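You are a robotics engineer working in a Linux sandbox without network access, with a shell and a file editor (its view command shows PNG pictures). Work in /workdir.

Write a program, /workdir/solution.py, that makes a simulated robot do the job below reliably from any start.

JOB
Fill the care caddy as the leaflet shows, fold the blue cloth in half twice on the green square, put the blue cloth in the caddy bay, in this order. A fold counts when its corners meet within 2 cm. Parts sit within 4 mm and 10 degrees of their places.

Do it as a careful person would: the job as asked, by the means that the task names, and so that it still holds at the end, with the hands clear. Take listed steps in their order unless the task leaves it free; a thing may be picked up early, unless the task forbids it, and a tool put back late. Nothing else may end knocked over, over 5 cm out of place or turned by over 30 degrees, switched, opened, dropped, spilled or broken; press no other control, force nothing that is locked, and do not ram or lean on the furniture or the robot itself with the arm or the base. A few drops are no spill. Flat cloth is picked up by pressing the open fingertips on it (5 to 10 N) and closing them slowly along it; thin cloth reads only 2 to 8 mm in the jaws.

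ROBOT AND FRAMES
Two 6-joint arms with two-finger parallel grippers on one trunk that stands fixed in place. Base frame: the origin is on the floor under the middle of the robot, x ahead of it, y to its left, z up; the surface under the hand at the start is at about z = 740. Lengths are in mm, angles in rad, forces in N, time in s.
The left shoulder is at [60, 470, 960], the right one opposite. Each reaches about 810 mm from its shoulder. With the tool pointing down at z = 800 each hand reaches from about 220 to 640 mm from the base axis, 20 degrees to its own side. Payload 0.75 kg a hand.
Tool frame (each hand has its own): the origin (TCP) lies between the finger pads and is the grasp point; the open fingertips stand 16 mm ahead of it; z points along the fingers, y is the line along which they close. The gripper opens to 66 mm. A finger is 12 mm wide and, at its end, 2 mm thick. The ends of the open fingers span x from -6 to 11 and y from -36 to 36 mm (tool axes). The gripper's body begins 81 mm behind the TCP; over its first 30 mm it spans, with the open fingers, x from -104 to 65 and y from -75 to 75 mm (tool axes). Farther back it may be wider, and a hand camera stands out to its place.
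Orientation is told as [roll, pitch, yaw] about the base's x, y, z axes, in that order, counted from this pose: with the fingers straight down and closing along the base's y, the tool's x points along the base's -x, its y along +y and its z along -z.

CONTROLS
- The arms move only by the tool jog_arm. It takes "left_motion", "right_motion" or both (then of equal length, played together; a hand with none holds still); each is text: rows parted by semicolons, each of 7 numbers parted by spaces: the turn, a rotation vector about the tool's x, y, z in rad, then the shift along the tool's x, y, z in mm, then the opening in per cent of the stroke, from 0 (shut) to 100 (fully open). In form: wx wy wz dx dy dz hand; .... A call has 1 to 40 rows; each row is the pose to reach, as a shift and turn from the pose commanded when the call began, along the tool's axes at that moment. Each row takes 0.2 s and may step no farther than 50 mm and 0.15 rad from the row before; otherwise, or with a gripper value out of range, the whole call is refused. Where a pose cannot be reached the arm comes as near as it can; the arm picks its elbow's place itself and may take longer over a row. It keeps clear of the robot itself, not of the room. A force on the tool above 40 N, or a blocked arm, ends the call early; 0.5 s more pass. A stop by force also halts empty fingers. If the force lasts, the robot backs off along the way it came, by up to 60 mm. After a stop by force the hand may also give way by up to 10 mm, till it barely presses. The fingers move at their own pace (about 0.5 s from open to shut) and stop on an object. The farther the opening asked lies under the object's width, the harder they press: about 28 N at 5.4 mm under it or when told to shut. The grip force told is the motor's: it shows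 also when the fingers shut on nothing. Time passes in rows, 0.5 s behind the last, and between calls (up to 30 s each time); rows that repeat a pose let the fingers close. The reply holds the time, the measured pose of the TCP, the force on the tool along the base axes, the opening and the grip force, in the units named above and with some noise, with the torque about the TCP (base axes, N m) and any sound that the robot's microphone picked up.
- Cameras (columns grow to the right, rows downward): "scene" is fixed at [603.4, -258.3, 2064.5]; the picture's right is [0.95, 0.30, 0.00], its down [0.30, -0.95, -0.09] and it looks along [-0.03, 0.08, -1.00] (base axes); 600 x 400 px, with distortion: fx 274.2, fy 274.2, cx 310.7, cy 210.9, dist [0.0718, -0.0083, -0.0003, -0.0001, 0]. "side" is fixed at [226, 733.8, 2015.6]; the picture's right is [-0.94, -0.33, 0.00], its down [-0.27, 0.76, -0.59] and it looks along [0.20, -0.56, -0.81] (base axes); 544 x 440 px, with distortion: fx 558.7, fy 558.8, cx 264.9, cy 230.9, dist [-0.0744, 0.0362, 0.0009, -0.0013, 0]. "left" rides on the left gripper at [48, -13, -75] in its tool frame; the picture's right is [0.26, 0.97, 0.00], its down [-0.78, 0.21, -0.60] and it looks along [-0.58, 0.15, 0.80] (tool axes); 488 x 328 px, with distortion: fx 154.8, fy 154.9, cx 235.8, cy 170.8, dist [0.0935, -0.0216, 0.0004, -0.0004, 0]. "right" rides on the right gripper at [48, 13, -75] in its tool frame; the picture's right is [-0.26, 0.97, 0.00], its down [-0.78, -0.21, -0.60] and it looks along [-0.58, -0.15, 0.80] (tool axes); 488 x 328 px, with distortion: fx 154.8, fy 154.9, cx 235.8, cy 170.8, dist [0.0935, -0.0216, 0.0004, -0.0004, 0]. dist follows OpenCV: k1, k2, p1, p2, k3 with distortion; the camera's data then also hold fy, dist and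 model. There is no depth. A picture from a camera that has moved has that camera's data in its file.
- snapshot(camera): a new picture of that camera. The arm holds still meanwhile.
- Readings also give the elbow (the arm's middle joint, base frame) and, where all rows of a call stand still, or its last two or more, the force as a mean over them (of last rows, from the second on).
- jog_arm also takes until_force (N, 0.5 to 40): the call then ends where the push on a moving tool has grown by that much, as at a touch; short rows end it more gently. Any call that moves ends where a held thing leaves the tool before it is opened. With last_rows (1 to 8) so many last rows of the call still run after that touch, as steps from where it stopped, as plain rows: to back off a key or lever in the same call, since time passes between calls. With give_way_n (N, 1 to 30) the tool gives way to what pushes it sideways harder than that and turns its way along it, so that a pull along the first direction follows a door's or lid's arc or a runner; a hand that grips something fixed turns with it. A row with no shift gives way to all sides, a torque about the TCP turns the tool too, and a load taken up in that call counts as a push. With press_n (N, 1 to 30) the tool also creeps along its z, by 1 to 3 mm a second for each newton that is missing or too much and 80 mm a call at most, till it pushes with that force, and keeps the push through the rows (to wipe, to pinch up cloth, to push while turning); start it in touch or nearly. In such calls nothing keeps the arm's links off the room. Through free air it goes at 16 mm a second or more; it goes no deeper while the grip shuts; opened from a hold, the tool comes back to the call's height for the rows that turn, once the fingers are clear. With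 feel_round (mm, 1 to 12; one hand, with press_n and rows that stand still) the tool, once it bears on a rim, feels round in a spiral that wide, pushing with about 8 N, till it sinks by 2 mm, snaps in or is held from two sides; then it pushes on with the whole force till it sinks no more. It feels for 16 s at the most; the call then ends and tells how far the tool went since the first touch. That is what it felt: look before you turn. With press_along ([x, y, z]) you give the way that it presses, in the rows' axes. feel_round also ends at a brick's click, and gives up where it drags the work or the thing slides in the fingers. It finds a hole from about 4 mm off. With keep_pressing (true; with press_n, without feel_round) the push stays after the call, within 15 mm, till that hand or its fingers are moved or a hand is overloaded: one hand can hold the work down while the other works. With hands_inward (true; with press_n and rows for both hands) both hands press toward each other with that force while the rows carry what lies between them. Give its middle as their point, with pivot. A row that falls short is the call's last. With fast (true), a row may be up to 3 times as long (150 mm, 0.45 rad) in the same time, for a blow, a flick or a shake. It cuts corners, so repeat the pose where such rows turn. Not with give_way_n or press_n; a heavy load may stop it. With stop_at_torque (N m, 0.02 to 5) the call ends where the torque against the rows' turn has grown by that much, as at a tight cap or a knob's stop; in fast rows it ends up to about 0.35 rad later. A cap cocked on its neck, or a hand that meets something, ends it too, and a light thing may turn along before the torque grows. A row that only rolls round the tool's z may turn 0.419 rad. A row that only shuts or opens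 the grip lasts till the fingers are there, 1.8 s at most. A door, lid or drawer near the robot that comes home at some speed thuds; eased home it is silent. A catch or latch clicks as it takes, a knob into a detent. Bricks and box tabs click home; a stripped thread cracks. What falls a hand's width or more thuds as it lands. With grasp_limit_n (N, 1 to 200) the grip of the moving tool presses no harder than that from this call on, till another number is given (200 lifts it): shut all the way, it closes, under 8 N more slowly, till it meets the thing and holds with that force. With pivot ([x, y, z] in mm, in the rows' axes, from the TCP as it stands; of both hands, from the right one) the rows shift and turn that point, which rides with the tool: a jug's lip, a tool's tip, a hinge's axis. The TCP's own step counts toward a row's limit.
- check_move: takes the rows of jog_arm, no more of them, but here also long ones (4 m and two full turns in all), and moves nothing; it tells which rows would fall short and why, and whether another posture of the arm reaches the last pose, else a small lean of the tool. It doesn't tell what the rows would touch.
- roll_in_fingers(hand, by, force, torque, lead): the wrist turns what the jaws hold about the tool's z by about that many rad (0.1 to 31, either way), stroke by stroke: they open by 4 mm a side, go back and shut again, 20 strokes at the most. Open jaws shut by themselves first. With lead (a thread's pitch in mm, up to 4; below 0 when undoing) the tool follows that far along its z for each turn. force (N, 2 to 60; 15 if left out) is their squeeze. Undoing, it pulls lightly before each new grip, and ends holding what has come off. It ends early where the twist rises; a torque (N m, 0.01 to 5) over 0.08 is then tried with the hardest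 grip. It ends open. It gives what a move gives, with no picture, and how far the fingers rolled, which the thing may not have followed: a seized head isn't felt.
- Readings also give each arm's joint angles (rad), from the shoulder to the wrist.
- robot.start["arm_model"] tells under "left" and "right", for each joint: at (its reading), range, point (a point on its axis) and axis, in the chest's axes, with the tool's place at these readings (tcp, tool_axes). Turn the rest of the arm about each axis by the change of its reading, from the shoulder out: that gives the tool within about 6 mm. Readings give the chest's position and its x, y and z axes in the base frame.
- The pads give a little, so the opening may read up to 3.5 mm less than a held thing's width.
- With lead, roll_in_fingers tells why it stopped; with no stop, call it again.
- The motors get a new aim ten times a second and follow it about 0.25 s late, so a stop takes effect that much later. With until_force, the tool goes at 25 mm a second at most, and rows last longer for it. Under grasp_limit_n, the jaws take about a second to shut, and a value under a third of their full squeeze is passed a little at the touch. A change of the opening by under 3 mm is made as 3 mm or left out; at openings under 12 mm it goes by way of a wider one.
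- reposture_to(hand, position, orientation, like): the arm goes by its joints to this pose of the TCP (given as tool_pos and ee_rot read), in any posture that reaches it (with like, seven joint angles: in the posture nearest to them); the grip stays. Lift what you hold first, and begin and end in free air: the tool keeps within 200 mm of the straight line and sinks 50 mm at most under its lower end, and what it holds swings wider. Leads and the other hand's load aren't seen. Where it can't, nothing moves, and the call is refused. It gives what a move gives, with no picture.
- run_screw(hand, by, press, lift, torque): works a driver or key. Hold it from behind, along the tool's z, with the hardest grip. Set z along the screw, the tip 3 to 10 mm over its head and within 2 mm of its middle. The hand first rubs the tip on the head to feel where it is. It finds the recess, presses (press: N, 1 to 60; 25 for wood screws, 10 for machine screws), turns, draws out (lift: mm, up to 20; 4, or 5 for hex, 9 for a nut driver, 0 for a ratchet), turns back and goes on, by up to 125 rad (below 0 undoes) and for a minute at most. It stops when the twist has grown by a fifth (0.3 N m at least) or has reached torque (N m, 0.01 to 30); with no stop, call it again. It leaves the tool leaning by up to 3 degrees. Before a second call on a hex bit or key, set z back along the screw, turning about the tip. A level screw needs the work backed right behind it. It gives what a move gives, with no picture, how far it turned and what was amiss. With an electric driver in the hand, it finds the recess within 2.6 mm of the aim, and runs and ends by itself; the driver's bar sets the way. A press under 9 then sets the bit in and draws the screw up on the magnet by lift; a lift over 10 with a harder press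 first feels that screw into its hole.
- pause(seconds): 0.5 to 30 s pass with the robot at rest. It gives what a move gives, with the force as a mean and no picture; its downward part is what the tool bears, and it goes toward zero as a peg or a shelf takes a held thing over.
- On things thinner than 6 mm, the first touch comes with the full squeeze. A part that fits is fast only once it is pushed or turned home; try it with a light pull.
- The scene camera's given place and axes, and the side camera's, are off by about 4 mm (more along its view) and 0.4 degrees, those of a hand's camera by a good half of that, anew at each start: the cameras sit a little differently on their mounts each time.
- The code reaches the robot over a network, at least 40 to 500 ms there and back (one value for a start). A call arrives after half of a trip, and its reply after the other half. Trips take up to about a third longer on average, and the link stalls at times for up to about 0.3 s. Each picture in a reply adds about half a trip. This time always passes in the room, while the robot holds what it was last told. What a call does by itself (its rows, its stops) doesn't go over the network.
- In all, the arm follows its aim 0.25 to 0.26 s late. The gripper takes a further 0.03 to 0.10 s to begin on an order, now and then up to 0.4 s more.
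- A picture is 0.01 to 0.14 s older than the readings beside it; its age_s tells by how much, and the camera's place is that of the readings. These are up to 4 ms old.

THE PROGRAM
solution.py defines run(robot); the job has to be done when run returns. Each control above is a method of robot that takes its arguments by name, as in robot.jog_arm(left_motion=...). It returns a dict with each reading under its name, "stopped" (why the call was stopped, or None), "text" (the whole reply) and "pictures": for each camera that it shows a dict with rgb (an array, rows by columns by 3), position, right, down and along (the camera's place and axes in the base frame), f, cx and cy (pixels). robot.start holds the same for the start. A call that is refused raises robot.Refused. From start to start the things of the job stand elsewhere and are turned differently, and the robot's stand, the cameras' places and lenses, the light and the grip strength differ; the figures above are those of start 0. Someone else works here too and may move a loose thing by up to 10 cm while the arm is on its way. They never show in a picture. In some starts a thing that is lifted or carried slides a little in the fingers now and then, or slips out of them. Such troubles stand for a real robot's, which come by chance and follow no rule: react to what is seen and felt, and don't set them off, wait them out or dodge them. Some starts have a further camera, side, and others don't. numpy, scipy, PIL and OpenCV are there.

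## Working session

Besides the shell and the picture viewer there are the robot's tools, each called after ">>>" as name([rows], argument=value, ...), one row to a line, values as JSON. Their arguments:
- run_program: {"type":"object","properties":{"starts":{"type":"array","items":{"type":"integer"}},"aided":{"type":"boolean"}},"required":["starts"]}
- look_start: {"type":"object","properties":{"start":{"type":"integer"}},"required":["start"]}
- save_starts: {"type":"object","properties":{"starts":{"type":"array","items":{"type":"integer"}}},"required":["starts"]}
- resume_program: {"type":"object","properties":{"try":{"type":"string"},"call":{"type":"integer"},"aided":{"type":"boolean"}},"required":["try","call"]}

Start 0 reads:
clock: 0.0
left_tool_pos: [375.7, 181.0, 995.9]
left_ee_rot: [0.013, 0.01, -0.002]
left_contact_force: [0.8, 0.5, 0.8]
left_torque: [-0.01, 0.03, 0.0]
left_gripper_width: 65.9
left_finger_force: 0.0
left_joint angles: [0.742, 0.257, 0.0, 1.447, -0.002, 1.454, 0.74]
left_elbow: [159.0, 380.0, 1234.9]
right_tool_pos: [315.4, -158.7, 1057.2]
right_ee_rot: [-0.012, 0.009, 0.003]
right_contact_force: [0.3, -0.7, 0.2]
right_torque: [-0.02, 0.01, -0.01]
right_gripper_width: 65.9
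right_finger_force: 0.0
right_joint angles: [0.885, 0.157, 0.0, 1.381, 0.0, 1.62, 0.88]
right_elbow: [127.0, -388.0, 1247.1]
chest position: [-0.1, 0.2, 960.1]
chest axes: [[1.0, 0.0, 0.0], [0.0, 1.0, 0.0], [0.0, 0.0, 1.0]]
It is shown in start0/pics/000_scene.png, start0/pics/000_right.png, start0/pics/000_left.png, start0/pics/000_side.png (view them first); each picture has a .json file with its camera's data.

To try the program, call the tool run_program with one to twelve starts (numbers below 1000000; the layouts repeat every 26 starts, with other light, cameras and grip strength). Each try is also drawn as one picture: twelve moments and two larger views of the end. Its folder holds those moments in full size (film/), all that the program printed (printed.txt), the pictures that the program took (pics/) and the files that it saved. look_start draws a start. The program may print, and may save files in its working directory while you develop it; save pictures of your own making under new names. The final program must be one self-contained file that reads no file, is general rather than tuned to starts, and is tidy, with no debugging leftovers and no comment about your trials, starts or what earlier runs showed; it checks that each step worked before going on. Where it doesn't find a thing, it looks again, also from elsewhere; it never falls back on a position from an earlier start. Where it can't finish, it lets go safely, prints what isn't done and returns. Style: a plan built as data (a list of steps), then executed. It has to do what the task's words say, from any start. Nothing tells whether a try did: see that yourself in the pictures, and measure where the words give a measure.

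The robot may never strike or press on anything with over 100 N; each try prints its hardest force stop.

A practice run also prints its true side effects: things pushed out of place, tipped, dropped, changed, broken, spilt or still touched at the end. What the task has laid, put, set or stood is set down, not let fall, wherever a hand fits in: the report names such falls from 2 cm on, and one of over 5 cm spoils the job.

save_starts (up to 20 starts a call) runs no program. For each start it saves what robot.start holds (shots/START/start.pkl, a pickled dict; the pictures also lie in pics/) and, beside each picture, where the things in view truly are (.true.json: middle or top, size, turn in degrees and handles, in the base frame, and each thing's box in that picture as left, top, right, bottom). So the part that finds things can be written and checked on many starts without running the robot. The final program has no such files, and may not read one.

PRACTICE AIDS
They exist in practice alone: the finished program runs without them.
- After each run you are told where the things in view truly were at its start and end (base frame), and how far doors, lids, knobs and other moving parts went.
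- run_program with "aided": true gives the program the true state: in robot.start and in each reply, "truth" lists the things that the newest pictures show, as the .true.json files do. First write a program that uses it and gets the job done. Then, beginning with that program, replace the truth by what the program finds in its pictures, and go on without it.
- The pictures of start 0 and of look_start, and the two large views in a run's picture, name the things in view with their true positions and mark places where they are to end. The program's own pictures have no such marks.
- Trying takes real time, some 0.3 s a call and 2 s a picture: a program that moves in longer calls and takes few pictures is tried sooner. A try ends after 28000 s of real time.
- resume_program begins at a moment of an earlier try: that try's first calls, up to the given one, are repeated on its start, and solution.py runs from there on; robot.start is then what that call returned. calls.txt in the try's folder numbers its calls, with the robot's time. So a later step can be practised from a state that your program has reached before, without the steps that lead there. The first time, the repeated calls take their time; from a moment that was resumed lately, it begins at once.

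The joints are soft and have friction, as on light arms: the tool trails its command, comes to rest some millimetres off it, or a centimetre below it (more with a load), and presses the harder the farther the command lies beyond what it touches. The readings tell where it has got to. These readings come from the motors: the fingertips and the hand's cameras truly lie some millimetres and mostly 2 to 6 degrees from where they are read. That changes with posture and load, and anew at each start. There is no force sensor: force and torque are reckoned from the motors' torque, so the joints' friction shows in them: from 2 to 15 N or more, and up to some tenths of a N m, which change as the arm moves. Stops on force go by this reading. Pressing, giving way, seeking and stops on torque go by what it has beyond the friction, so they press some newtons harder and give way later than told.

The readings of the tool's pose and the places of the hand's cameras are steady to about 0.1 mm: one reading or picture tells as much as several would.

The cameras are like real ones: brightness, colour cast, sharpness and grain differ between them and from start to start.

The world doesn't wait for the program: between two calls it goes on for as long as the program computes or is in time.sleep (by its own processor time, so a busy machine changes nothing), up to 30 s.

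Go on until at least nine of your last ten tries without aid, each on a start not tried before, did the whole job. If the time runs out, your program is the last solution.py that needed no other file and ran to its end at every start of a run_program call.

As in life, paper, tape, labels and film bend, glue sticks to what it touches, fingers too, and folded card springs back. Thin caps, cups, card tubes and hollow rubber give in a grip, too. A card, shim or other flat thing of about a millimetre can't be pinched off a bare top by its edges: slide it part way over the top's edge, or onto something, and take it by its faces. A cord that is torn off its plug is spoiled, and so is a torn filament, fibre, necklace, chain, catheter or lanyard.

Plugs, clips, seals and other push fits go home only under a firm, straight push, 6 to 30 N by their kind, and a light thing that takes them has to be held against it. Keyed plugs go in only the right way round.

```bash
cd /workdir; ls -laR . | head -50; cat start0/pics/*.json; nproc; free -g; python3 -c "import cv2, scipy, numpy; print(cv2.__version__, scipy.__version__, numpy.__version__)"; pip list 2>/dev/null
```

```text
.:
total 16
drwxr-xr-x  4 agent agent 4096 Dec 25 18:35 .
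drwxr-xr-x 22 root  root  4096 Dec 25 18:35 ..
drwxr-xr-x  2 agent agent 4096 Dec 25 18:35 pics
drwxr-xr-x  3 agent agent 4096 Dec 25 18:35 start0

./pics:
total 8
drwxr-xr-x 2 agent agent 4096 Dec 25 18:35 .
drwxr-xr-x 4 agent agent 4096 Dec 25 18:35 ..

./start0:
total 12
drwxr-xr-x 3 agent agent 4096 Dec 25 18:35 .
drwxr-xr-x 4 agent agent 4096 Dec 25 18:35 ..
drwxr-xr-x 2 agent agent 4096 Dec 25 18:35 pics

./start0/pics:
total 1172
drwxr-xr-x 2 agent agent   4096 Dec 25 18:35 .
drwxr-xr-x 3 agent agent   4096 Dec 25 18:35 ..
-rw-r--r-- 1 agent agent    273 Jan  1  1970 000_left.json
-rw-r--r-- 1 agent agent 232919 Jan  1  1970 000_left.png
-rw-r--r-- 1 agent agent    274 Jan  1  1970 000_right.json
-rw-r--r-- 1 agent agent 233311 Jan  1  1970 000_right.png
-rw-r--r-- 1 agent agent    273 Jan  1  1970 000_scene.json
-rw-r--r-- 1 agent agent 340884 Jan  1  1970 000_scene.png
-rw-r--r-- 1 agent agent    275 Jan  1  1970 000_side.json
-rw-r--r-- 1 agent agent 362685 Jan  1  1970 000_side.png
{"position": [329.4, 168.2, 1071.5], "right": [-0.2548, 0.9669, 0.0131], "down": [0.7809, 0.1977, 0.5926], "along": [0.5704, 0.1612, -0.8054], "f": 154.8, "cx": 235.8, "cy": 170.8, "fy": 154.9, "dist": [0.0935, -0.0216, 0.0004, -0.0004, 0], "model": "radial", "age_s": 0.1}{"position": [268.7, -144.3, 1132.8], "right": [0.2514, 0.9678, -0.014], "down": [0.7813, -0.1944, 0.5931], "along": [0.5713, -0.16, -0.805], "f": 154.8, "cx": 235.8, "cy": 170.8, "fy": 154.9, "dist": [0.0935, -0.0216, 0.0004, -0.0004, 0], "model": "radial", "age_s": 0.113}{"position": [603.4, -258.3, 2064.5], "right": [0.954, 0.2998, 0.0], "down": [0.2987, -0.9504, -0.087], "along": [-0.0261, 0.083, -0.9962], "f": 274.2, "cx": 310.7, "cy": 210.9, "fy": 274.2, "dist": [0.0718, -0.0083, -0.0003, -0.0001, 0], "model":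 "radial", "age_s": 0.123}{"position": [226.0, 733.8, 2015.6], "right": [-0.9435, -0.3313, 0.0], "down": [-0.2671, 0.7607, -0.5916], "along": [0.196, -0.5582, -0.8063], "f": 558.7, "cx": 264.9, "cy": 230.9, "fy": 558.8, "dist": [-0.0744, 0.0362, 0.0009, -0.0013, 0], "model": "radial", "age_s": 0.114}2
               total        used        free      shared  buff/cache   available
Mem:               3           0           3           0           0           3
Swap:              0           0           0
4.12.0 1.16.1 2.3.5
```

View /workdir/start0/pics/000_scene.png

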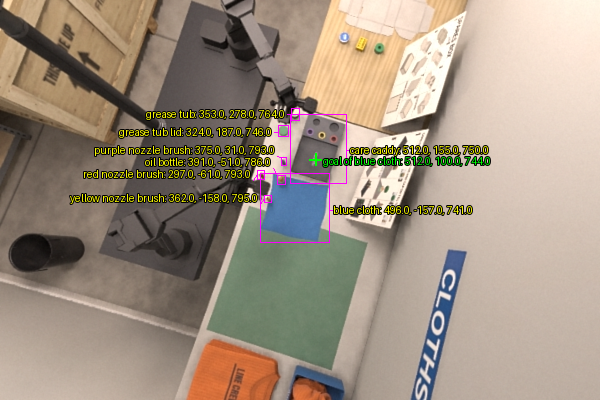

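View /workdir/start0/pics/000_side.png

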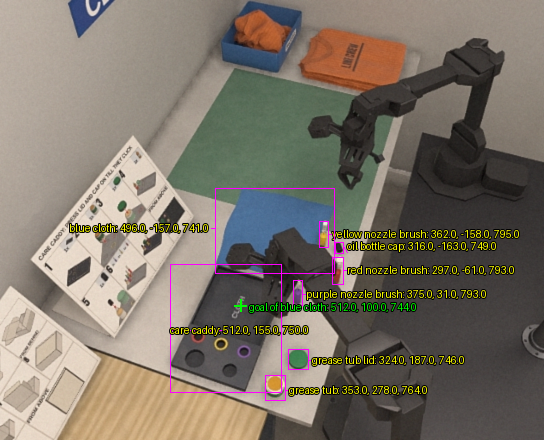

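View /workdir/start0/pics/000_left.png

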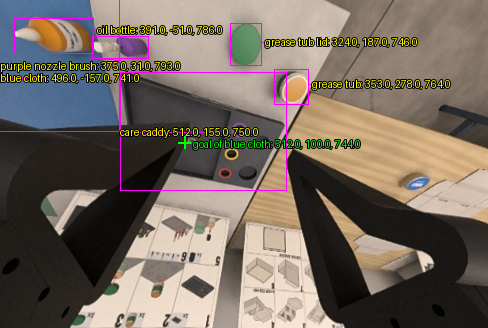

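View /workdir/start0/pics/000_right.png

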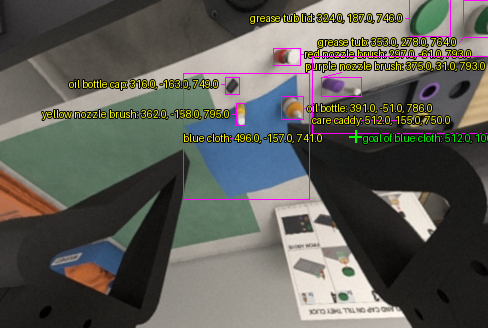

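>>> save_starts(starts=[0,1,2,3,4,5,6,7,8,9,10,11,12])

```text
shots/0: start.pkl, pics/000_scene.true.json, pics/000_right.true.json, pics/000_left.true.json, pics/000_side.true.json
shots/1: start.pkl, pics/000_scene.true.json, pics/000_right.true.json, pics/000_left.true.json, pics/000_side.true.json
shots/2: start.pkl, pics/000_scene.true.json, pics/000_right.true.json, pics/000_left.true.json, pics/000_side.true.json
shots/3: start.pkl, pics/000_scene.true.json, pics/000_right.true.json, pics/000_left.true.json, pics/000_side.true.json
shots/4: start.pkl, pics/000_scene.true.json, pics/000_right.true.json, pics/000_left.true.json, pics/000_side.true.json
shots/5: start.pkl, pics/000_scene.true.json, pics/000_right.true.json, pics/000_left.true.json, pics/000_side.true.json
shots/6: start.pkl, pics/000_scene.true.json, pics/000_right.true.json, pics/000_left.true.json, pics/000_side.true.json
shots/7: start.pkl, pics/000_scene.true.json, pics/000_right.true.json, pics/000_left.true.json, pics/000_side.true.json
shots/8: start.pkl, pics/000_scene.true.json, pics/000_right.true.json, pics/000_left.true.json, pics/000_side.true.json
shots/9: start.pkl, pics/000_scene.true.json, pics/000_right.true.json, pics/000_left.true.json, pics/000_side.true.json
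shots/10: start.pkl, pics/000_scene.true.json, pics/000_right.true.json, pics/000_left.true.json, pics/000_side.true.json
shots/11: start.pkl, pics/000_scene.true.json, pics/000_right.true.json, pics/000_left.true.json, pics/000_side.true.json
shots/12: start.pkl, pics/000_scene.true.json, pics/000_right.true.json, pics/000_left.true.json, pics/000_side.true.json
```

>>> save_starts(starts=[13,14,15,16,17,18,19,20,21,22,23,24,25])

```text
shots/13: start.pkl, pics/000_scene.true.json, pics/000_right.true.json, pics/000_left.true.json, pics/000_side.true.json
shots/14: start.pkl, pics/000_scene.true.json, pics/000_right.true.json, pics/000_left.true.json, pics/000_side.true.json
shots/15: start.pkl, pics/000_scene.true.json, pics/000_right.true.json, pics/000_left.true.json, pics/000_side.true.json
shots/16: start.pkl, pics/000_scene.true.json, pics/000_right.true.json, pics/000_left.true.json, pics/000_side.true.json
shots/17: start.pkl, pics/000_scene.true.json, pics/000_right.true.json, pics/000_left.true.json, pics/000_side.true.json
shots/18: start.pkl, pics/000_scene.true.json, pics/000_right.true.json, pics/000_left.true.json, pics/000_side.true.json
shots/19: start.pkl, pics/000_scene.true.json, pics/000_right.true.json, pics/000_left.true.json, pics/000_side.true.json
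shots/20: start.pkl, pics/000_scene.true.json, pics/000_right.true.json, pics/000_left.true.json, pics/000_side.true.json
shots/21: start.pkl, pics/000_scene.true.json, pics/000_right.true.json, pics/000_left.true.json, pics/000_side.true.json
shots/22: start.pkl, pics/000_scene.true.json, pics/000_right.true.json, pics/000_left.true.json, pics/000_side.true.json
shots/23: start.pkl, pics/000_scene.true.json, pics/000_right.true.json, pics/000_left.true.json, pics/000_side.true.json
shots/24: start.pkl, pics/000_scene.true.json, pics/000_right.true.json, pics/000_left.true.json, pics/000_side.true.json
shots/25: start.pkl, pics/000_scene.true.json, pics/000_right.true.json, pics/000_left.true.json, pics/000_side.true.json
```

```bash
cd /workdir; ls -R shots/0 shots/1; cat shots/0/pics/000_scene.true.json; echo; cat shots/0/pics/000_side.true.json; python3 -c "
import pickle
d=pickle.load(open('shots/0/start.pkl','rb'))
for k,v in d.items():
    if k=='pictures':
        for c,p in v.items(): print(c,{a:(b if a!='rgb' else b.shape) for a,b in p.items()})
    else: print(k,repr(v))
"
```

```text
shots/0:
pics
start.pkl

shots/0/pics:
000_left.json
000_left.png
000_left.true.json
000_right.json
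000_right.png
000_right.true.json
000_scene.json
000_scene.png
000_scene.true.json
000_side.json
000_side.png
000_side.true.json

shots/1:
pics
start.pkl

shots/1/pics:
000_left.json
000_left.png
000_left.true.json
000_right.json
000_right.png
000_right.true.json
000_scene.json
000_scene.png
000_scene.true.json
000_side.json
000_side.png
000_side.true.json
{"time_s": 0.0, "things": [{"name": "grease tub", "centre": [353.0, 278.0, 764.0], "size": [44.0, 44.0, 48.0], "yaw": -93.0, "tilt": 0, "foot_top_z": [740.0, 788.0], "box": [291, 108, 299, 120]}, {"name": "oil bottle", "centre": [391.0, -51.0, 786.0], "size": [32.0, 32.0, 90.0], "yaw": -162.0, "tilt": 2, "foot_top_z": [741.0, 832.0], "box": [277, 175, 285, 184]}, {"name": "red nozzle brush", "centre": [297.0, -61.0, 793.0], "size": [20.0, 20.0, 107.0], "yaw": -71.0, "tilt": 0, "foot_top_z": [740.0, 847.0], "box": [257, 170, 264, 179]}, {"name": "yellow nozzle brush", "centre": [362.0, -158.0, 795.0], "size": [20.0, 20.0, 107.0], "yaw": -90.0, "tilt": 0, "foot_top_z": [742.0, 849.0], "box": [264, 195, 271, 202]}, {"name": "purple nozzle brush", "centre": [375.0, 31.0, 793.0], "size": [20.0, 20.0, 107.0], "yaw": -76.0, "tilt": 0, "foot_top_z": [740.0, 847.0], "box": [281, 157, 286, 165]}, {"name": "grease tub lid", "centre": [324.0, 187.0, 746.0], "size": [48.0, 48.0, 13.0], "yaw": 103.0, "tilt": 0, "foot_top_z": [740.0, 753.0], "box": [278, 125, 288, 136]}, {"name": "oil bottle cap", "centre": [316.0, -163.0, 749.0], "size": [18.0, 18.0, 25.0], "yaw": -60.0, "tilt": 90, "foot_top_z": [740.0, 758.0]}, {"name": "blue cloth", "centre": [496.0, -157.0, 741.0], "corners": [[338.0, -28.0, 741.0], [365.0, -307.0, 741.0], [647.0, -282.0, 741.0], [617.0, -3.0, 743.0]], "top_z": 743.0, "own_corners": [[338.0, -28.0, 741.0], [365.0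, -307.0, 741.0], [647.0, -282.0, 741.0], [617.0, -3.0, 743.0]], "lies_open": 1.0, "box": [260, 173, 329, 242]}, {"name": "green square", "top": [577.0, -515.0, 740.0], "size": [600.0, 600.0], "yaw": 90.0}, {"name": "caddy bay", "top": [512.0, 100.0, 744.0], "size": [180.0, 180.0], "yaw": 90.0}, {"name": "care caddy", "centre": [512.0, 155.0, 750.0], "size": [300.0, 190.0, 20.0], "yaw": -90.0, "tilt": 0, "foot_top_z": [740.0, 760.0], "box": [290, 114, 346, 183]}]}
{"time_s": 0.0, "things": [{"name": "grease tub", "centre": [353.0, 278.0, 764.0], "size": [44.0, 44.0, 48.0], "yaw": -93.0, "tilt": 0, "foot_top_z": [740.0, 788.0], "box": [265, 375, 285, 400]}, {"name": "oil bottle", "centre": [391.0, -51.0, 786.0], "size": [32.0, 32.0, 90.0], "yaw": -162.0, "tilt": 2, "foot_top_z": [741.0, 832.0]}, {"name": "red nozzle brush", "centre": [297.0, -61.0, 793.0], "size": [20.0, 20.0, 107.0], "yaw": -71.0, "tilt": 0, "foot_top_z": [740.0, 847.0], "box": [332, 257, 343, 284]}, {"name": "yellow nozzle brush", "centre": [362.0, -158.0, 795.0], "size": [20.0, 20.0, 107.0], "yaw": -90.0, "tilt": 0, "foot_top_z": [742.0, 849.0], "box": [319, 221, 328, 247]}, {"name": "purple nozzle brush", "centre": [375.0, 31.0, 793.0], "size": [20.0, 20.0, 107.0], "yaw": -76.0, "tilt": 0, "foot_top_z": [740.0, 847.0], "box": [293, 280, 302, 305]}, {"name": "grease tub lid", "centre": [324.0, 187.0, 746.0], "size": [48.0, 48.0, 13.0], "yaw": 103.0, "tilt": 0, "foot_top_z": [740.0, 753.0], "box": [288, 349, 308, 369]}, {"name": "oil bottle cap", "centre": [316.0, -163.0, 749.0], "size": [18.0, 18.0, 25.0], "yaw": -60.0, "tilt": 90, "foot_top_z": [740.0, 758.0], "box": [335, 242, 343, 253]}, {"name": "blue cloth", "centre": [496.0, -157.0, 741.0], "corners": [[338.0, -28.0, 741.0], [365.0, -307.0, 741.0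], [647.0, -282.0, 741.0], [617.0, -3.0, 743.0]], "top_z": 743.0, "own_corners": [[338.0, -28.0, 741.0], [365.0, -307.0, 741.0], [647.0, -282.0, 741.0], [617.0, -3.0, 743.0]], "lies_open": 1.0, "box": [215, 188, 334, 273]}, {"name": "green square", "top": [577.0, -515.0, 740.0], "size": [600.0, 600.0], "yaw": 90.0}, {"name": "caddy bay", "top": [512.0, 100.0, 744.0], "size": [180.0, 180.0], "yaw": 90.0}, {"name": "care caddy", "centre": [512.0, 155.0, 750.0], "size": [300.0, 190.0, 20.0], "yaw": -90.0, "tilt": 0, "foot_top_z": [740.0, 760.0], "box": [170, 264, 281, 392]}]}stopped None
text 'clock: 0.0\nleft_tool_pos: [375.7, 181.0, 995.9]\nleft_ee_rot: [0.013, 0.01, -0.002]\nleft_contact_force: [0.8, 0.5, 0.8]\nleft_torque: [-0.01, 0.03, 0.0]\nleft_gripper_width: 65.9\nleft_finger_force: 0.0\nleft_joint angles: [0.742, 0.257, 0.0, 1.447, -0.002, 1.454, 0.74]\nleft_elbow: [159.0, 380.0, 1234.9]\nright_tool_pos: [315.4, -158.7, 1057.2]\nright_ee_rot: [-0.012, 0.009, 0.003]\nright_contact_force: [0.3, -0.7, 0.2]\nright_torque: [-0.02, 0.01, -0.01]\nright_gripper_width: 65.9\nright_finger_force: 0.0\nright_joint angles: [0.885, 0.157, 0.0, 1.381, 0.0, 1.62, 0.88]\nright_elbow: [127.0, -388.0, 1247.1]\nchest position: [-0.1, 0.2, 960.1]\nchest axes: [[1.0, 0.0, 0.0], [0.0, 1.0, 0.0], [0.0, 0.0, 1.0]]'
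clock 0.0
left_tool_pos [375.7, 181.0, 995.9]
left_ee_rot [0.013, 0.01, -0.002]
left_contact_force [0.8, 0.5, 0.8]
left_torque [-0.01, 0.03, 0.0]
left_gripper_width 65.9
left_finger_force 0.0
left_joint angles [0.742, 0.257, 0.0, 1.447, -0.002, 1.454, 0.74]
left_elbow [159.0, 380.0, 1234.9]
right_tool_pos [315.4, -158.7, 1057.2]
right_ee_rot [-0.012, 0.009, 0.003]
right_contact_force [0.3, -0.7, 0.2]
right_torque [-0.02, 0.01, -0.01]
right_gripper_width 65.9
right_finger_force 0.0
right_joint angles [0.885, 0.157, 0.0, 1.381, 0.0, 1.62, 0.88]
right_elbow [127.0, -388.0, 1247.1]
chest position [-0.1, 0.2, 960.1]
chest axes [[1.0, 0.0, 0.0], [0.0, 1.0, 0.0], [0.0, 0.0, 1.0]]
scene {'position': array([ 603.4, -258.3, 2064.5]), 'right': array([0.954 , 0.2998, 0.    ]), 'down': array([ 0.2987, -0.9504, -0.087 ]), 'along': array([-0.0261,  0.083 , -0.9962]), 'f': 274.2, 'cx': 310.7, 'cy': 210.9, 'fy': 274.2, 'dist': array([ 0.0718, -0.0083, -0.0003, -0.0001,  0.    ]), 'model': 'radial', 'age_s': 0.123, 'rgb': (400, 600, 3)}
right {'position': array([ 268.7, -144.3, 1132.8]), 'right': array([ 0.2514,  0.9678, -0.014 ]), 'down': array([ 0.7813, -0.1944,  0.5931]), 'along': array([ 0.5713, -0.16  , -0.805 ]), 'f': 154.8, 'cx': 235.8, 'cy': 170.8, 'fy': 154.9, 'dist': array([ 0.0935, -0.0216,  0.0004, -0.0004,  0.    ]), 'model': 'radial', 'age_s': 0.113, 'rgb': (328, 488, 3)}
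left {'position': array([ 329.4,  168.2, 1071.5]), 'right': array([-0.2548,  0.9669,  0.0131]), 'down': array([0.7809, 0.1977, 0.5926]), 'along': array([ 0.5704,  0.1612, -0.8054]), 'f': 154.8, 'cx': 235.8, 'cy': 170.8, 'fy': 154.9, 'dist': array([ 0.0935, -0.0216,  0.0004, -0.0004,  0.    ]), 'model': 'radial', 'age_s': 0.1, 'rgb': (328, 488, 3)}
side {'position': array([ 226. ,  733.8, 2015.6]), 'right': array([-0.9435, -0.3313,  0.    ]), 'down': array([-0.2671,  0.7607, -0.5916]), 'along': array([ 0.196 , -0.5582, -0.8063]), 'f': 558.7, 'cx': 264.9, 'cy': 230.9, 'fy': 558.8, 'dist': array([-0.0744,  0.0362,  0.0009, -0.0013,  0.    ]), 'model': 'radial', 'age_s': 0.114, 'rgb': (440, 544, 3)}
arm_model {'left': {'at': [0.74194, 0.25656, 0.0, 1.44635, -0.0014, 1.45438, 0.73915], 'range': [[-3.05433, 3.05433], [-1.81514, 1.22173], [0.0, 0.0], [0.03491, 3.10669], [-3.05433, 3.05433], [-1.8326, 2.19911], [-3.05433, 3.05433]], 'point': [[60.0, 470.0, -48.0], [60.0, 470.0, 0.0], [60.0, 470.0, 0.0], [158.6, 379.6, 275.1], [304.7, 245.7, 248.7], [377.8, 178.7, 235.5], [376.7, 179.9, 130.8]], 'axis': [[0.0, 0.0, -1.0], [0.6757, 0.7372, 0.0], [0.0, 0.0, 0.0], [0.6757, 0.7372, 0.0], [-0.7308, 0.6698, 0.1318], [0.6758, 0.7371, 0.0014], [0.0108, -0.0118, 0.9999]], 'slides': [False, False, False, False, False, False, False], 'tcp': [375.8, 181.0, 35.8], 'tool_axes': [[-0.9999, 0.0021, 0.01], [0.0022, 0.9999, 0.0117], [-0.01, 0.0118, -0.9999]]}, 'right': {'at': [0.88418, 0.15795, 0.0, 1.38021, 0.00017, 1.61932, 0.8793], 'range': [[-3.05433, 3.05433], [-1.81514, 1.22173], [0.0, 0.0], [0.03491, 3.10669], [-3.05433, 3.05433], [-1.8326, 2.19911], [-3.05433, 3.05433]], 'point': [[60.0, -470.0, -48.1], [60.0, -470.0, 0.0], [60.0, -470.0, 0.0], [127.2, -388.0, 286.9], [253.9, -233.4, 293.4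], [317.3, -156.1, 296.7], [316.2, -157.4, 192.0]], 'axis': [[0.0, 0.0, 1.0], [-0.7734, 0.6339, 0.0], [0.0, 0.0, 0.0], [-0.7734, 0.6339, 0.0], [0.6336, 0.773, 0.0327], [-0.7734, 0.6339, 0.0002], [-0.0103, -0.0122, -0.9999]], 'slides': [False, False, False, False, False, False, False], 'tcp': [315.3, -158.6, 97.0], 'tool_axes': [[-0.9999, -0.004, 0.0095], [-0.0041, 0.9999, -0.0122], [-0.0095, -0.0122, -0.9999]]}}
```

```bash
cd /workdir; mkdir -p v; cat > summ.py <<'E'
import pickle, json, glob, numpy as np
for s in range(26):
    d=pickle.load(open(f'shots/{s}/start.pkl','rb'))
    th={}
    for f in glob.glob(f'shots/{s}/pics/*.true.json'):
        for t in json.load(open(f))['things']: th[t['name']]=t
    print('==',s,{c:(p['rgb'].shape[:2],round(p['f'])) for c,p in d['pictures'].items()}, d['pictures']['scene']['position'], 'L',d['left_tool_pos'],'R',d['right_tool_pos'],d['chest position'], d['arm_model']['left']['point'][1])
    for n,t in sorted(th.items()):
        print('   ',n,t.get('centre',t.get('top')),t.get('size'),t.get('yaw'),t.get('tilt'),t.get('corners',''))
E
python3 summ.py | head -230
```

```text
== 0 {'scene': ((400, 600), 274), 'right': ((328, 488), 155), 'left': ((328, 488), 155), 'side': ((440, 544), 559)} [ 603.4 -258.3 2064.5] L [375.7, 181.0, 995.9] R [315.4, -158.7, 1057.2] [-0.1, 0.2, 960.1] [60.0, 470.0, 0.0]
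    blue cloth [496.0, -157.0, 741.0] None None None [[338.0, -28.0, 741.0], [365.0, -307.0, 741.0], [647.0, -282.0, 741.0], [617.0, -3.0, 743.0]]
    caddy bay [512.0, 100.0, 744.0] [180.0, 180.0] 90.0 None 
    care caddy [512.0, 155.0, 750.0] [300.0, 190.0, 20.0] -90.0 0 
    grease tub [353.0, 278.0, 764.0] [44.0, 44.0, 48.0] -93.0 0 
    grease tub lid [324.0, 187.0, 746.0] [48.0, 48.0, 13.0] 103.0 0 
    green square [577.0, -515.0, 740.0] [600.0, 600.0] 90.0 None 
    oil bottle [391.0, -51.0, 786.0] [32.0, 32.0, 90.0] -162.0 2 
    oil bottle cap [316.0, -163.0, 749.0] [18.0, 18.0, 25.0] -60.0 90 
    purple nozzle brush [375.0, 31.0, 793.0] [20.0, 20.0, 107.0] -76.0 0 
    red nozzle brush [297.0, -61.0, 793.0] [20.0, 20.0, 107.0] -71.0 0 
    yellow nozzle brush [362.0, -158.0, 795.0] [20.0, 20.0, 107.0] -90.0 0 
== 1 {'scene': ((400, 600), 497), 'right': ((328, 488), 155), 'left': ((328, 488), 155), 'side': ((440, 544), 567)} [  72.9  -99.1 1995.5] L [377.2, 177.7, 996.5] R [323.4, -141.1, 1034.3] [-0.0, -0.0, 960.0] [60.0, 470.0, 0.0]
    blue cloth [452.0, -188.0, 741.0] None None None [[265.0, -106.0, 741.0], [363.0, -365.0, 741.0], [630.0, -271.0, 741.0], [529.0, -8.0, 743.0]]
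    caddy bay [462.0, 100.0, 744.0] [180.0, 180.0] 90.0 None 
    care caddy [462.0, 155.0, 750.0] [300.0, 190.0, 20.0] -90.0 0 
    grease tub [318.0, 280.0, 764.0] [44.0, 44.0, 48.0] 23.0 0 
    grease tub lid [275.0, 195.0, 746.0] [48.0, 48.0, 13.0] 81.0 0 
    green square [527.0, -515.0, 740.0] [600.0, 600.0] 90.0 None 
    oil bottle [314.0, 113.0, 785.0] [32.0, 32.0, 90.0] -151.0 0 
    oil bottle cap [294.0, -17.0, 749.0] [18.0, 18.0, 25.0] 88.0 90 
    purple nozzle brush [327.0, 33.0, 793.0] [20.0, 20.0, 107.0] -76.0 0 
    red nozzle brush [277.0, -146.0, 793.0] [20.0, 20.0, 107.0] -61.0 0 
    yellow nozzle brush [325.0, -76.0, 793.0] [20.0, 20.0, 107.0] -124.0 0 
== 2 {'scene': ((400, 600), 463), 'right': ((328, 488), 155), 'left': ((328, 488), 155), 'side': ((440, 544), 380)} [ 703.2   40.5 2000.7] L [326.3, 134.7, 1042.8] R [314.6, -161.8, 1062.7] [0.0, 0.0, 960.1] [60.0, 470.0, 0.0]
    blue cloth [545.0, -183.0, 741.0] None None None [[396.0, -41.0, 741.0], [402.0, -319.0, 741.0], [685.0, -320.0, 741.0], [678.0, -40.0, 743.0]]
    caddy bay [512.0, 50.0, 744.0] [180.0, 180.0] 90.0 None 
    care caddy [512.0, 105.0, 750.0] [300.0, 190.0, 20.0] -90.0 0 
    grease tub [373.0, 237.0, 764.0] [44.0, 44.0, 48.0] 151.0 0 
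    grease tub lid [318.0, 147.0, 746.0] [48.0, 48.0, 13.0] -174.0 0 
    green square [577.0, -565.0, 740.0] [600.0, 600.0] 90.0 None 
    oil bottle [304.0, 66.0, 785.0] [32.0, 32.0, 90.0] 139.0 0 
    oil bottle cap [352.0, 51.0, 749.0] [18.0, 18.0, 25.0] -167.0 90 
    purple nozzle brush [417.0, -84.0, 795.0] [20.0, 20.0, 107.0] -79.0 1 
    red nozzle brush [290.0, -78.0, 793.0] [20.0, 20.0, 107.0] -102.0 0 
    yellow nozzle brush [313.0, -134.0, 793.0] [20.0, 20.0, 107.0] -98.0 0 
== 3 {'scene': ((400, 600), 550), 'right': ((328, 488), 155), 'left': ((328, 488), 155), 'side': ((440, 544), 458)} [ -86.1 -368.6 2330.8] L [287.9, 12.6, 1057.7] R [394.8, -315.7, 1065.2] [0.2, -0.1, 960.1] [60.0, 470.0, 0.0]
    blue cloth [551.0, -256.0, 745.0] None None None [[380.0, -168.0, 741.0], [443.0, -418.0, 741.0], [718.0, -354.0, 741.0], [635.0, -87.0, 744.0]]
    caddy bay [512.0, -50.0, 744.0] [180.0, 180.0] 90.0 None 
    care caddy [512.0, 5.0, 750.0] [300.0, 190.0, 20.0] -90.0 0 
    grease tub [311.0, 142.0, 764.0] [44.0, 44.0, 48.0] -124.0 0 
    grease tub lid [307.0, 19.0, 746.0] [48.0, 48.0, 13.0] 144.0 0 
    green square [577.0, -665.0, 740.0] [600.0, 600.0] 90.0 None 
    oil bottle [391.0, -232.0, 785.0] [32.0, 32.0, 90.0] 50.0 0 
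    purple nozzle brush [382.0, -90.0, 793.0] [20.0, 20.0, 107.0] -91.0 0 
    red nozzle brush [348.0, -130.0, 793.0] [20.0, 20.0, 107.0] -111.0 0 
    yellow nozzle brush [337.0, -313.0, 793.0] [20.0, 20.0, 107.0] -102.0 0 
== 4 {'scene': ((400, 600), 428), 'right': ((328, 488), 155), 'left': ((328, 488), 155), 'side': ((440, 544), 567)} [ 141.9 -104.3 1965.2] L [329.4, 125.0, 994.4] R [356.6, -216.5, 1028.2] [-0.1, -0.0, 960.1] [60.0, 470.0, 0.0]
    blue cloth [523.0, -220.0, 741.0] None None None [[343.0, -123.0, 741.0], [422.0, -391.0, 741.0], [694.0, -316.0, 741.0], [613.0, -47.0, 743.0]]
    caddy bay [512.0, 50.0, 744.0] [180.0, 180.0] 90.0 None 
    care caddy [512.0, 105.0, 750.0] [300.0, 190.0, 20.0] -90.0 0 
    grease tub [367.0, 28.0, 764.0] [44.0, 44.0, 48.0] -104.0 0 
    grease tub lid [307.0, 176.0, 746.0] [48.0, 48.0, 13.0] 113.0 0 
    green square [577.0, -565.0, 740.0] [600.0, 600.0] 90.0 None 
    oil bottle [392.0, -140.0, 786.0] [32.0, 32.0, 90.0] 179.0 2 
    oil bottle cap [300.0, -16.0, 749.0] [18.0, 18.0, 25.0] 131.0 90 
    purple nozzle brush [425.0, -86.0, 793.0] [20.0, 20.0, 107.0] -86.0 0 
    red nozzle brush [344.0, -177.0, 793.0] [20.0, 20.0, 107.0] -105.0 0 
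    yellow nozzle brush [366.0, -239.0, 750.0] [20.0, 20.0, 107.0] -28.0 93 
== 5 {'scene': ((400, 600), 390), 'right': ((328, 488), 155), 'left': ((328, 488), 155), 'side': ((440, 544), 554)} [ 727.3  -22.  2011.5] L [337.6, 102.9, 982.9] R [314.2, -161.9, 1034.3] [0.1, -0.2, 960.1] [60.0, 470.0, 0.0]
    blue cloth [576.0, -182.0, 741.0] None None None [[425.0, -46.0, 751.0], [438.0, -324.0, 741.0], [720.0, -314.0, 741.0], [704.0, -33.0, 743.0]]
    caddy bay [512.0, 50.0, 744.0] [180.0, 180.0] 90.0 None 
    care caddy [512.0, 105.0, 750.0] [300.0, 190.0, 20.0] -90.0 0 
    grease tub [310.0, 216.0, 764.0] [44.0, 44.0, 48.0] 100.0 0 
    grease tub lid [294.0, 75.0, 746.0] [48.0, 48.0, 13.0] 90.0 0 
    green square [577.0, -565.0, 740.0] [600.0, 600.0] 90.0 None 
    oil bottle [394.0, -87.0, 785.0] [32.0, 32.0, 90.0] 147.0 0 
    oil bottle cap [338.0, -228.0, 749.0] [18.0, 18.0, 25.0] 133.0 90 
    purple nozzle brush [361.0, 33.0, 793.0] [20.0, 20.0, 107.0] -57.0 0 
    red nozzle brush [308.0, -87.0, 793.0] [20.0, 20.0, 107.0] -75.0 0 
    yellow nozzle brush [391.0, -194.0, 793.0] [20.0, 20.0, 107.0] -64.0 0 
== 6 {'scene': ((400, 600), 420), 'right': ((328, 488), 155), 'left': ((328, 488), 155), 'side': ((440, 544), 396)} [ 647.2 -199.6 2058.8] L [341.2, 88.3, 986.0] R [375.4, -279.1, 1027.2] [-0.0, -0.1, 959.8] [60.0, 470.0, 0.0]
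    blue cloth [567.0, -298.0, 741.0] None None None [[394.0, -394.0, 741.0], [667.0, -466.0, 741.0], [733.0, -193.0, 743.0], [461.0, -121.0, 741.0]]
    caddy bay [562.0, 0.0, 744.0] [180.0, 180.0] 90.0 None 
    care caddy [562.0, 55.0, 750.0] [300.0, 190.0, 20.0] -90.0 0 
    grease tub [408.0, 188.0, 764.0] [44.0, 44.0, 48.0] 80.0 0 
    grease tub lid [394.0, 106.0, 746.0] [48.0, 48.0, 13.0] 2.0 0 
    green square [627.0, -615.0, 740.0] [600.0, 600.0] 90.0 None 
    oil bottle [362.0, -4.0, 785.0] [32.0, 32.0, 90.0] -60.0 0 
    oil bottle cap [393.0, -175.0, 749.0] [18.0, 18.0, 25.0] 119.0 90 
    purple nozzle brush [435.0, -13.0, 793.0] [20.0, 20.0, 107.0] -76.0 0 
    red nozzle brush [419.0, -105.0, 793.0] [20.0, 20.0, 107.0] -71.0 0 
    yellow nozzle brush [472.0, -296.0, 794.0] [20.0, 20.0, 107.0] -117.0 0 
== 7 {'scene': ((400, 600), 436), 'right': ((328, 488), 155), 'left': ((328, 488), 155), 'side': ((440, 544), 433)} [ 804.8 -128.1 2034.2] L [333.8, 112.8, 979.1] R [312.5, -164.3, 1042.6] [-0.0, 0.1, 960.1] [60.0, 470.0, 0.0]
    blue cloth [618.0, -195.0, 741.0] None None None [[468.0, -53.0, 741.0], [476.0, -334.0, 741.0], [759.0, -332.0, 741.0], [752.0, -51.0, 743.0]]
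    caddy bay [562.0, 50.0, 744.0] [180.0, 180.0] 90.0 None 
    care caddy [562.0, 105.0, 750.0] [300.0, 190.0, 20.0] -90.0 0 
    grease tub [356.0, 228.0, 764.0] [44.0, 44.0, 48.0] 39.0 0 
    grease tub lid [385.0, 130.0, 746.0] [48.0, 48.0, 13.0] -162.0 0 
    green square [627.0, -565.0, 740.0] [600.0, 600.0] 90.0 None 
    oil bottle [407.0, 60.0, 785.0] [32.0, 32.0, 90.0] 23.0 0 
    oil bottle cap [409.0, -152.0, 749.0] [18.0, 18.0, 25.0] 113.0 90 
    purple nozzle brush [388.0, -36.0, 793.0] [20.0, 20.0, 107.0] -79.0 0 
    red nozzle brush [392.0, -102.0, 793.0] [20.0, 20.0, 107.0] -92.0 0 
    yellow nozzle brush [427.0, -226.0, 793.0] [20.0, 20.0, 107.0] -94.0 0 
== 8 {'scene': ((400, 600), 284), 'right': ((328, 488), 155), 'left': ((328, 488), 155), 'side': ((440, 544), 413)} [ 929.4 -367.3 2003. ] L [411.0, 248.6, 984.5] R [340.3, -89.0, 1004.0] [0.0, 0.1, 959.8] [60.0, 470.0, 0.0]
    blue cloth [621.0, -150.0, 741.0] None None None [[470.0, -280.0, 741.0], [753.0, -295.0, 741.0], [764.0, -15.0, 743.0], [481.0, 2.0, 741.0]]
    caddy bay [562.0, 100.0, 744.0] [180.0, 180.0] 90.0 None 
    care caddy [562.0, 155.0, 750.0] [300.0, 190.0, 20.0] -90.0 0 
    grease tub [379.0, 282.0, 764.0] [44.0, 44.0, 48.0] 115.0 0 
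    grease tub lid [375.0, 120.0, 746.0] [48.0, 48.0, 13.0] 73.0 0 
    green square [627.0, -515.0, 740.0] [600.0, 600.0] 90.0 None 
    oil bottle [372.0, -158.0, 785.0] [32.0, 32.0, 90.0] 141.0 0 
    oil bottle cap [383.0, 200.0, 749.0] [18.0, 18.0, 25.0] 123.0 90 
    purple nozzle brush [459.0, -55.0, 793.0] [20.0, 20.0, 107.0] -61.0 0 
    red nozzle brush [346.0, 0.0, 793.0] [20.0, 20.0, 107.0] -84.0 0 
    yellow nozzle brush [412.0, -78.0, 793.0] [20.0, 20.0, 107.0] -108.0 0 
== 9 {'scene': ((400, 600), 454), 'right': ((328, 488), 155), 'left': ((328, 488), 155), 'side': ((440, 544), 541)} [ 1.1000e+00 -3.5320e+02  1.9695e+03] L [338.7, 100.6, 1047.9] R [376.1, -179.3, 996.2] [0.1, 0.0, 959.9] [60.0, 470.0, 0.0]
    blue cloth [510.0, -174.0, 742.0] None None None [[320.0, -105.0, 741.0], [429.0, -355.0, 741.0], [691.0, -247.0, 741.0], [579.0, 10.0, 743.0]]
    caddy bay [462.0, 100.0, 744.0] [180.0, 180.0] 90.0 None 
    care caddy [462.0, 155.0, 750.0] [300.0, 190.0, 20.0] -90.0 0 
    grease tub [312.0, 259.0, 764.0] [44.0, 44.0, 48.0] -50.0 0 
    grease tub lid [274.0, 177.0, 746.0] [48.0, 48.0, 13.0] 5.0 0 
    green square [527.0, -515.0, 740.0] [600.0, 600.0] 90.0 None 
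    oil bottle [269.0, 112.0, 785.0] [32.0, 32.0, 90.0] -45.0 0 
    purple nozzle brush [351.0, -39.0, 793.0] [20.0, 20.0, 107.0] -117.0 0 
    red nozzle brush [304.0, -50.0, 793.0] [20.0, 20.0, 107.0] -119.0 0 
    yellow nozzle brush [265.0, -113.0, 793.0] [20.0, 20.0, 107.0] -56.0 0 
== 10 {'scene': ((400, 600), 524), 'right': ((328, 488), 155), 'left': ((328, 488), 155), 'side': ((440, 544), 383)} [ 716.1 -128.5 2012.1] L [288.6, 15.0, 1075.7] R [448.7, -386.4, 999.1] [0.0, -0.2, 960.0] [60.0, 470.0, 0.0]
    blue cloth [495.0, -314.0, 741.0] None None None [[327.0, -195.0, 741.0], [376.0, -472.0, 741.0], [655.0, -427.0, 741.0], [606.0, -152.0, 743.0]]
    caddy bay [512.0, -50.0, 744.0] [180.0, 180.0] 90.0 None 
    care caddy [512.0, 5.0, 750.0] [300.0, 190.0, 20.0] -90.0 0 
    grease tub [362.0, 130.0, 764.0] [44.0, 44.0, 48.0] -94.0 0 
    grease tub lid [342.0, 35.0, 746.0] [48.0, 48.0, 13.0] -141.0 0 
    green square [577.0, -665.0, 740.0] [600.0, 600.0] 90.0 None 
    oil bottle [348.0, -52.0, 785.0] [32.0, 32.0, 90.0] -64.0 0 
    oil bottle cap [329.0, -261.0, 749.0] [18.0, 18.0, 25.0] -69.0 90 
    purple nozzle brush [385.0, -251.0, 795.0] [20.0, 20.0, 107.0] -106.0 1 
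    red nozzle brush [386.0, -117.0, 793.0] [20.0, 20.0, 107.0] -94.0 0 
    yellow nozzle brush [408.0, -353.0, 794.0] [20.0, 20.0, 107.0] -81.0 0 
== 11 {'scene': ((400, 600), 480), 'right': ((328, 488), 155), 'left': ((328, 488), 155), 'side': ((440, 544), 567)} [ 167.9 -168.1 2040.5] L [343.9, 76.3, 1027.4] R [396.6, -215.0, 982.0] [-0.1, 0.0, 959.8] [60.0, 470.0, 0.0]
    blue cloth [542.0, -143.0, 745.0] None None None [[389.0, -11.0, 752.0], [405.0, -281.0, 741.0], [689.0, -272.0, 741.0], [661.0, 8.0, 743.0]]
    caddy bay [512.0, 50.0, 744.0] [180.0, 180.0] 90.0 None 
    caddy leaflet [791.0, -69.0, 873.0] [420.0, 193.0, 265.0] -82.0 0 
    care caddy [512.0, 105.0, 750.0] [300.0, 190.0, 20.0] -90.0 0 
    grease tub [301.0, 229.0, 764.0] [44.0, 44.0, 48.0] 153.0 0 
    grease tub lid [352.0, 128.0, 746.0] [48.0, 48.0, 13.0] 87.0 0 
    green square [577.0, -565.0, 740.0] [600.0, 600.0] 90.0 None 
    oil bottle [307.0, 70.0, 785.0] [32.0, 32.0, 90.0] 179.0 0 
    oil bottle cap [418.0, -185.0, 749.0] [18.0, 18.0, 25.0] 88.0 90 
    purple nozzle brush [330.0, 19.0, 793.0] [20.0, 20.0, 107.0] -101.0 0 
    red nozzle brush [299.0, -140.0, 793.0] [20.0, 20.0, 107.0] -115.0 0 
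    yellow nozzle brush [387.0, -105.0, 793.0] [20.0, 20.0, 107.0] -91.0 0 
== 12 {'scene': ((400, 600), 480), 'right': ((328, 488), 155), 'left': ((328, 488), 155), 'side': ((440, 544), 441)} [ 683.7 -285.3 2058.7] L [336.1, 107.6, 998.9] R [341.7, -240.4, 1067.2] [0.1, 0.2, 960.0] [60.0, 470.0, 0.0]
    blue cloth [563.0, -228.0, 742.0] None None None [[402.0, -344.0, 741.0], [683.0, -383.0, 741.0], [714.0, -105.0, 750.0], [436.0, -85.0, 779.0]]
    caddy bay [512.0, 0.0, 744.0] [180.0, 180.0] 90.0 None 
    care caddy [512.0, 55.0, 750.0] [300.0, 190.0, 20.0] -90.0 0 
    grease tub [298.0, 169.0, 764.0] [44.0, 44.0, 48.0] -73.0 0 
    grease tub lid [355.0, -19.0, 746.0] [48.0, 48.0, 13.0] -107.0 0 
    green square [577.0, -615.0, 740.0] [600.0, 600.0] 90.0 None 
    oil bottle [391.0, -270.0, 785.0] [32.0, 32.0, 90.0] 157.0 0 
    oil bottle cap [380.0, 77.0, 749.0] [18.0, 18.0, 25.0] 75.0 90 
    purple nozzle brush [387.0, -172.0, 793.0] [20.0, 20.0, 107.0] -119.0 0 
    red nozzle brush [343.0, -78.0, 793.0] [20.0, 20.0, 107.0] -88.0 0 
    yellow nozzle brush [323.0, -185.0, 793.0] [20.0, 20.0, 107.0] -106.0 0 
== 13 {'scene': ((400, 600), 542), 'right': ((328, 488), 155), 'left': ((328, 488), 155), 'side': ((440, 544), 465)} [-147.1  343.  1641.2] L [392.9, 137.6, 972.5] R [371.2, -189.2, 1027.2] [-0.1, -0.0, 959.9] [60.0, 470.0, 0.0]
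    blue cloth [534.0, -192.0, 742.0] None None None [[358.0, -285.0, 741.0], [630.0, -363.0, 741.0], [702.0, -91.0, 743.0], [431.0, -31.0, 781.0]]
    caddy bay [512.0, 50.0, 744.0] [180.0, 180.0] 90.0 None 
    care caddy [512.0, 105.0, 750.0] [300.0, 190.0, 20.0] -90.0 0 
    grease tub [316.0, 212.0, 764.0] [44.0, 44.0, 48.0] -161.0 0 
    grease tub lid [337.0, 100.0, 746.0] [48.0, 48.0, 13.0] -36.0 0 
    green square [577.0, -565.0, 740.0] [600.0, 600.0] 90.0 None 
    oil bottle [301.0, 34.0, 785.0] [32.0, 32.0, 90.0] 87.0 0 
    oil bottle cap [377.0, -175.0, 749.0] [18.0, 18.0, 25.0] 80.0 90 
    purple nozzle brush [381.0, -122.0, 793.0] [20.0, 20.0, 107.0] -105.0 0 
    red nozzle brush [331.0, -121.0, 793.0] [20.0, 20.0, 107.0] -121.0 0 
    yellow nozzle brush [334.0, -197.0, 793.0] [20.0, 20.0, 107.0] -91.0 0 
== 14 {'scene': ((400, 600), 347), 'right': ((328, 488), 155), 'left': ((328, 488), 155), 'side': ((440, 544), 567)} [ 615.9 -324.9 2073.1] L [260.1, 127.1, 1081.8] R [327.3, -130.8, 1027.6] [-0.1, -0.1, 960.0] [60.0, 470.0, 0.0]
    blue cloth [511.0, -194.0, 741.0] None None None [[347.0, -72.0, 741.0], [389.0, -349.0, 741.0], [668.0, -312.0, 741.0], [627.0, -37.0, 746.0]]
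    caddy bay [512.0, 50.0, 744.0] [180.0, 180.0] 90.0 None 
    care caddy [512.0, 105.0, 750.0] [300.0, 190.0, 20.0] -90.0 0 
    grease tub [378.0, 234.0, 764.0] [44.0, 44.0, 48.0] -88.0 0 
    grease tub lid [351.0, 139.0, 746.0] [48.0, 48.0, 13.0] -178.0 0 
    green square [577.0, -565.0, 740.0] [600.0, 600.0] 90.0 None 
    oil bottle [323.0, -193.0, 785.0] [32.0, 32.0, 90.0] -84.0 0 
    oil bottle cap [289.0, 151.0, 749.0] [18.0, 18.0, 25.0] 123.0 90 
    purple nozzle brush [316.0, -11.0, 793.0] [20.0, 20.0, 107.0] -89.0 0 
    red nozzle brush [394.0, -155.0, 795.0] [20.0, 20.0, 107.0] -86.0 2 
    yellow nozzle brush [437.0, -97.0, 795.0] [20.0, 20.0, 107.0] -72.0 4 
== 15 {'scene': ((400, 600), 473), 'right': ((328, 488), 155), 'left': ((328, 488), 155), 'side': ((440, 544), 415)} [ 787.7 -227.6 2047.7] L [325.2, 137.9, 1015.4] R [351.4, -225.8, 1065.0] [-0.0, -0.1, 959.9] [60.0, 470.0, 0.0]
    blue cloth [512.0, -206.0, 741.0] None None None [[347.0, -315.0, 741.0], [626.0, -366.0, 741.0], [669.0, -88.0, 743.0], [392.0, -39.0, 741.0]]
    caddy bay [512.0, 50.0, 744.0] [180.0, 180.0] 90.0 None 
    care caddy [512.0, 105.0, 750.0] [300.0, 190.0, 20.0] -90.0 0 
    grease tub [308.0, 221.0, 764.0] [44.0, 44.0, 48.0] 107.0 0 
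    grease tub lid [320.0, 109.0, 746.0] [48.0, 48.0, 13.0] 71.0 0 
    green square [577.0, -565.0, 740.0] [600.0, 600.0] 90.0 None 
    oil bottle [321.0, 30.0, 785.0] [32.0, 32.0, 90.0] 19.0 0 
    oil bottle cap [337.0, -55.0, 749.0] [18.0, 18.0, 25.0] 133.0 90 
    purple nozzle brush [431.0, -86.0, 795.0] [20.0, 20.0, 107.0] -76.0 1 
    red nozzle brush [379.0, -96.0, 793.0] [20.0, 20.0, 107.0] -67.0 0 
    yellow nozzle brush [351.0, -141.0, 793.0] [20.0, 20.0, 107.0] -96.0 0 
== 16 {'scene': ((400, 600), 547), 'right': ((328, 488), 155), 'left': ((328, 488), 155), 'side': ((440, 544), 563)} [7.6030e+02 7.0000e-01 2.3445e+03] L [337.1, 103.9, 982.0] R [317.2, -154.8, 1069.6] [0.1, 0.1, 960.0] [60.0, 470.0, 0.0]
    blue cloth [500.0, -215.0, 741.0] None None None [[344.0, -338.0, 741.0], [626.0, -365.0, 741.0], [646.0, -85.0, 743.0], [366.0, -60.0, 741.0]]
    caddy bay [512.0, 50.0, 744.0] [180.0, 180.0] 90.0 None 
    care caddy [512.0, 105.0, 750.0] [300.0, 190.0, 20.0] -90.0 0 
    grease tub [307.0, 170.0, 764.0] [44.0, 44.0, 48.0] -95.0 0 
    grease tub lid [373.0, 167.0, 746.0] [48.0, 48.0, 13.0] -103.0 0 
    green square [577.0, -565.0, 740.0] [600.0, 600.0] 90.0 None 
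    oil bottle [326.0, 60.0, 785.0] [32.0, 32.0, 90.0] 105.0 0 
    oil bottle cap [386.0, -11.0, 749.0] [18.0, 18.0, 25.0] -147.0 90 
    purple nozzle brush [373.0, -90.0, 795.0] [20.0, 20.0, 107.0] -91.0 0 
    red nozzle brush [300.0, -132.0, 750.0] [20.0, 20.0, 107.0] -97.0 90 
    yellow nozzle brush [315.0, -161.0, 793.0] [20.0, 20.0, 107.0] -89.0 0 
== 17 {'scene': ((400, 600), 395), 'right': ((328, 488), 155), 'left': ((328, 488), 155), 'side': ((440, 544), 358)} [ 585.7  -95.2 2075. ] L [336.2, 105.4, 1049.1] R [351.3, -225.5, 1000.4] [0.1, 0.1, 960.1] [60.0, 470.0, 0.0]
    blue cloth [518.0, -222.0, 741.0] None None None [[336.0, -131.0, 741.0], [422.0, -394.0, 741.0], [692.0, -310.0, 741.0], [601.0, -47.0, 743.0]]
    caddy bay [512.0, 50.0, 744.0] [180.0, 180.0] 90.0 None 
    care caddy [512.0, 105.0, 750.0] [300.0, 190.0, 20.0] -90.0 0 
    grease tub [304.0, 247.0, 764.0] [44.0, 44.0, 48.0] -153.0 0 
    grease tub lid [341.0, 133.0, 746.0] [48.0, 48.0, 13.0] -138.0 0 
    green square [577.0, -565.0, 740.0] [600.0, 600.0] 90.0 None 
    oil bottle [340.0, 52.0, 785.0] [32.0, 32.0, 90.0] 85.0 0 
    oil bottle cap [418.0, -79.0, 749.0] [18.0, 18.0, 25.0] 69.0 90 
    purple nozzle brush [365.0, -14.0, 793.0] [20.0, 20.0, 107.0] -91.0 0 
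    red nozzle brush [304.0, -119.0, 793.0] [20.0, 20.0, 107.0] -68.0 0 
    yellow nozzle brush [351.0, -175.0, 793.0] [20.0, 20.0, 107.0] -68.0 0 
== 18 {'scene': ((400, 600), 470), 'right': ((328, 488), 155), 'left': ((328, 488), 155), 'side': ((440, 544), 567)} [ 804.   -29.1 1999.7] L [276.4, 84.7, 1052.3] R [306.4, -176.0, 1079.0] [-0.0, -0.1, 959.9] [60.0, 470.0, 0.0]
    blue cloth [495.0, -223.0, 741.0] None None None [[336.0, -344.0, 741.0], [618.0, -376.0, 741.0], [645.0, -97.0, 743.0], [364.0, -64.0, 741.0]]
    caddy bay [512.0, 50.0, 744.0] [180.0, 180.0] 90.0 None 
    care caddy [512.0, 105.0, 750.0] [300.0, 190.0, 20.0] -90.0 0 
    grease tub [316.0, 222.0, 764.0] [44.0, 44.0, 48.0] -99.0 0 
    grease tub lid [363.0, 36.0, 746.0] [48.0, 48.0, 13.0] 99.0 0 
    green square [577.0, -565.0, 740.0] [600.0, 600.0] 90.0 None 
    oil bottle [379.0, -41.0, 785.0] [32.0, 32.0, 90.0] 152.0 0 
    oil bottle cap [374.0, 186.0, 749.0] [18.0, 18.0, 25.0] 131.0 90 
    purple nozzle brush [282.0, -62.0, 793.0] [20.0, 20.0, 107.0] -103.0 0 
    red nozzle brush [286.0, -123.0, 793.0] [20.0, 20.0, 107.0] -121.0 0 
    yellow nozzle brush [343.0, -230.0, 793.0] [20.0, 20.0, 107.0] -63.0 0 
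== 19 {'scene': ((400, 600), 436), 'right': ((328, 488), 155), 'left': ((328, 488), 155), 'side': ((440, 544), 459)} [ 587.3  -32.3 2019.1] L [350.4, 36.2, 1031.7] R [395.9, -340.0, 1011.7] [0.0, -0.0, 960.1] [60.0, 470.0, 0.0]
    blue cloth [571.0, -283.0, 741.0] None None None [[387.0, -355.0, 741.0], [649.0, -462.0, 741.0], [748.0, -199.0, 743.0], [485.0, -97.0, 741.0]]
    caddy bay [562.0, 0.0, 744.0] [180.0, 180.0] 90.0 None Exception ignored on flushing sys.stdout:
BrokenPipeError: [Errno 32] Broken pipe
```

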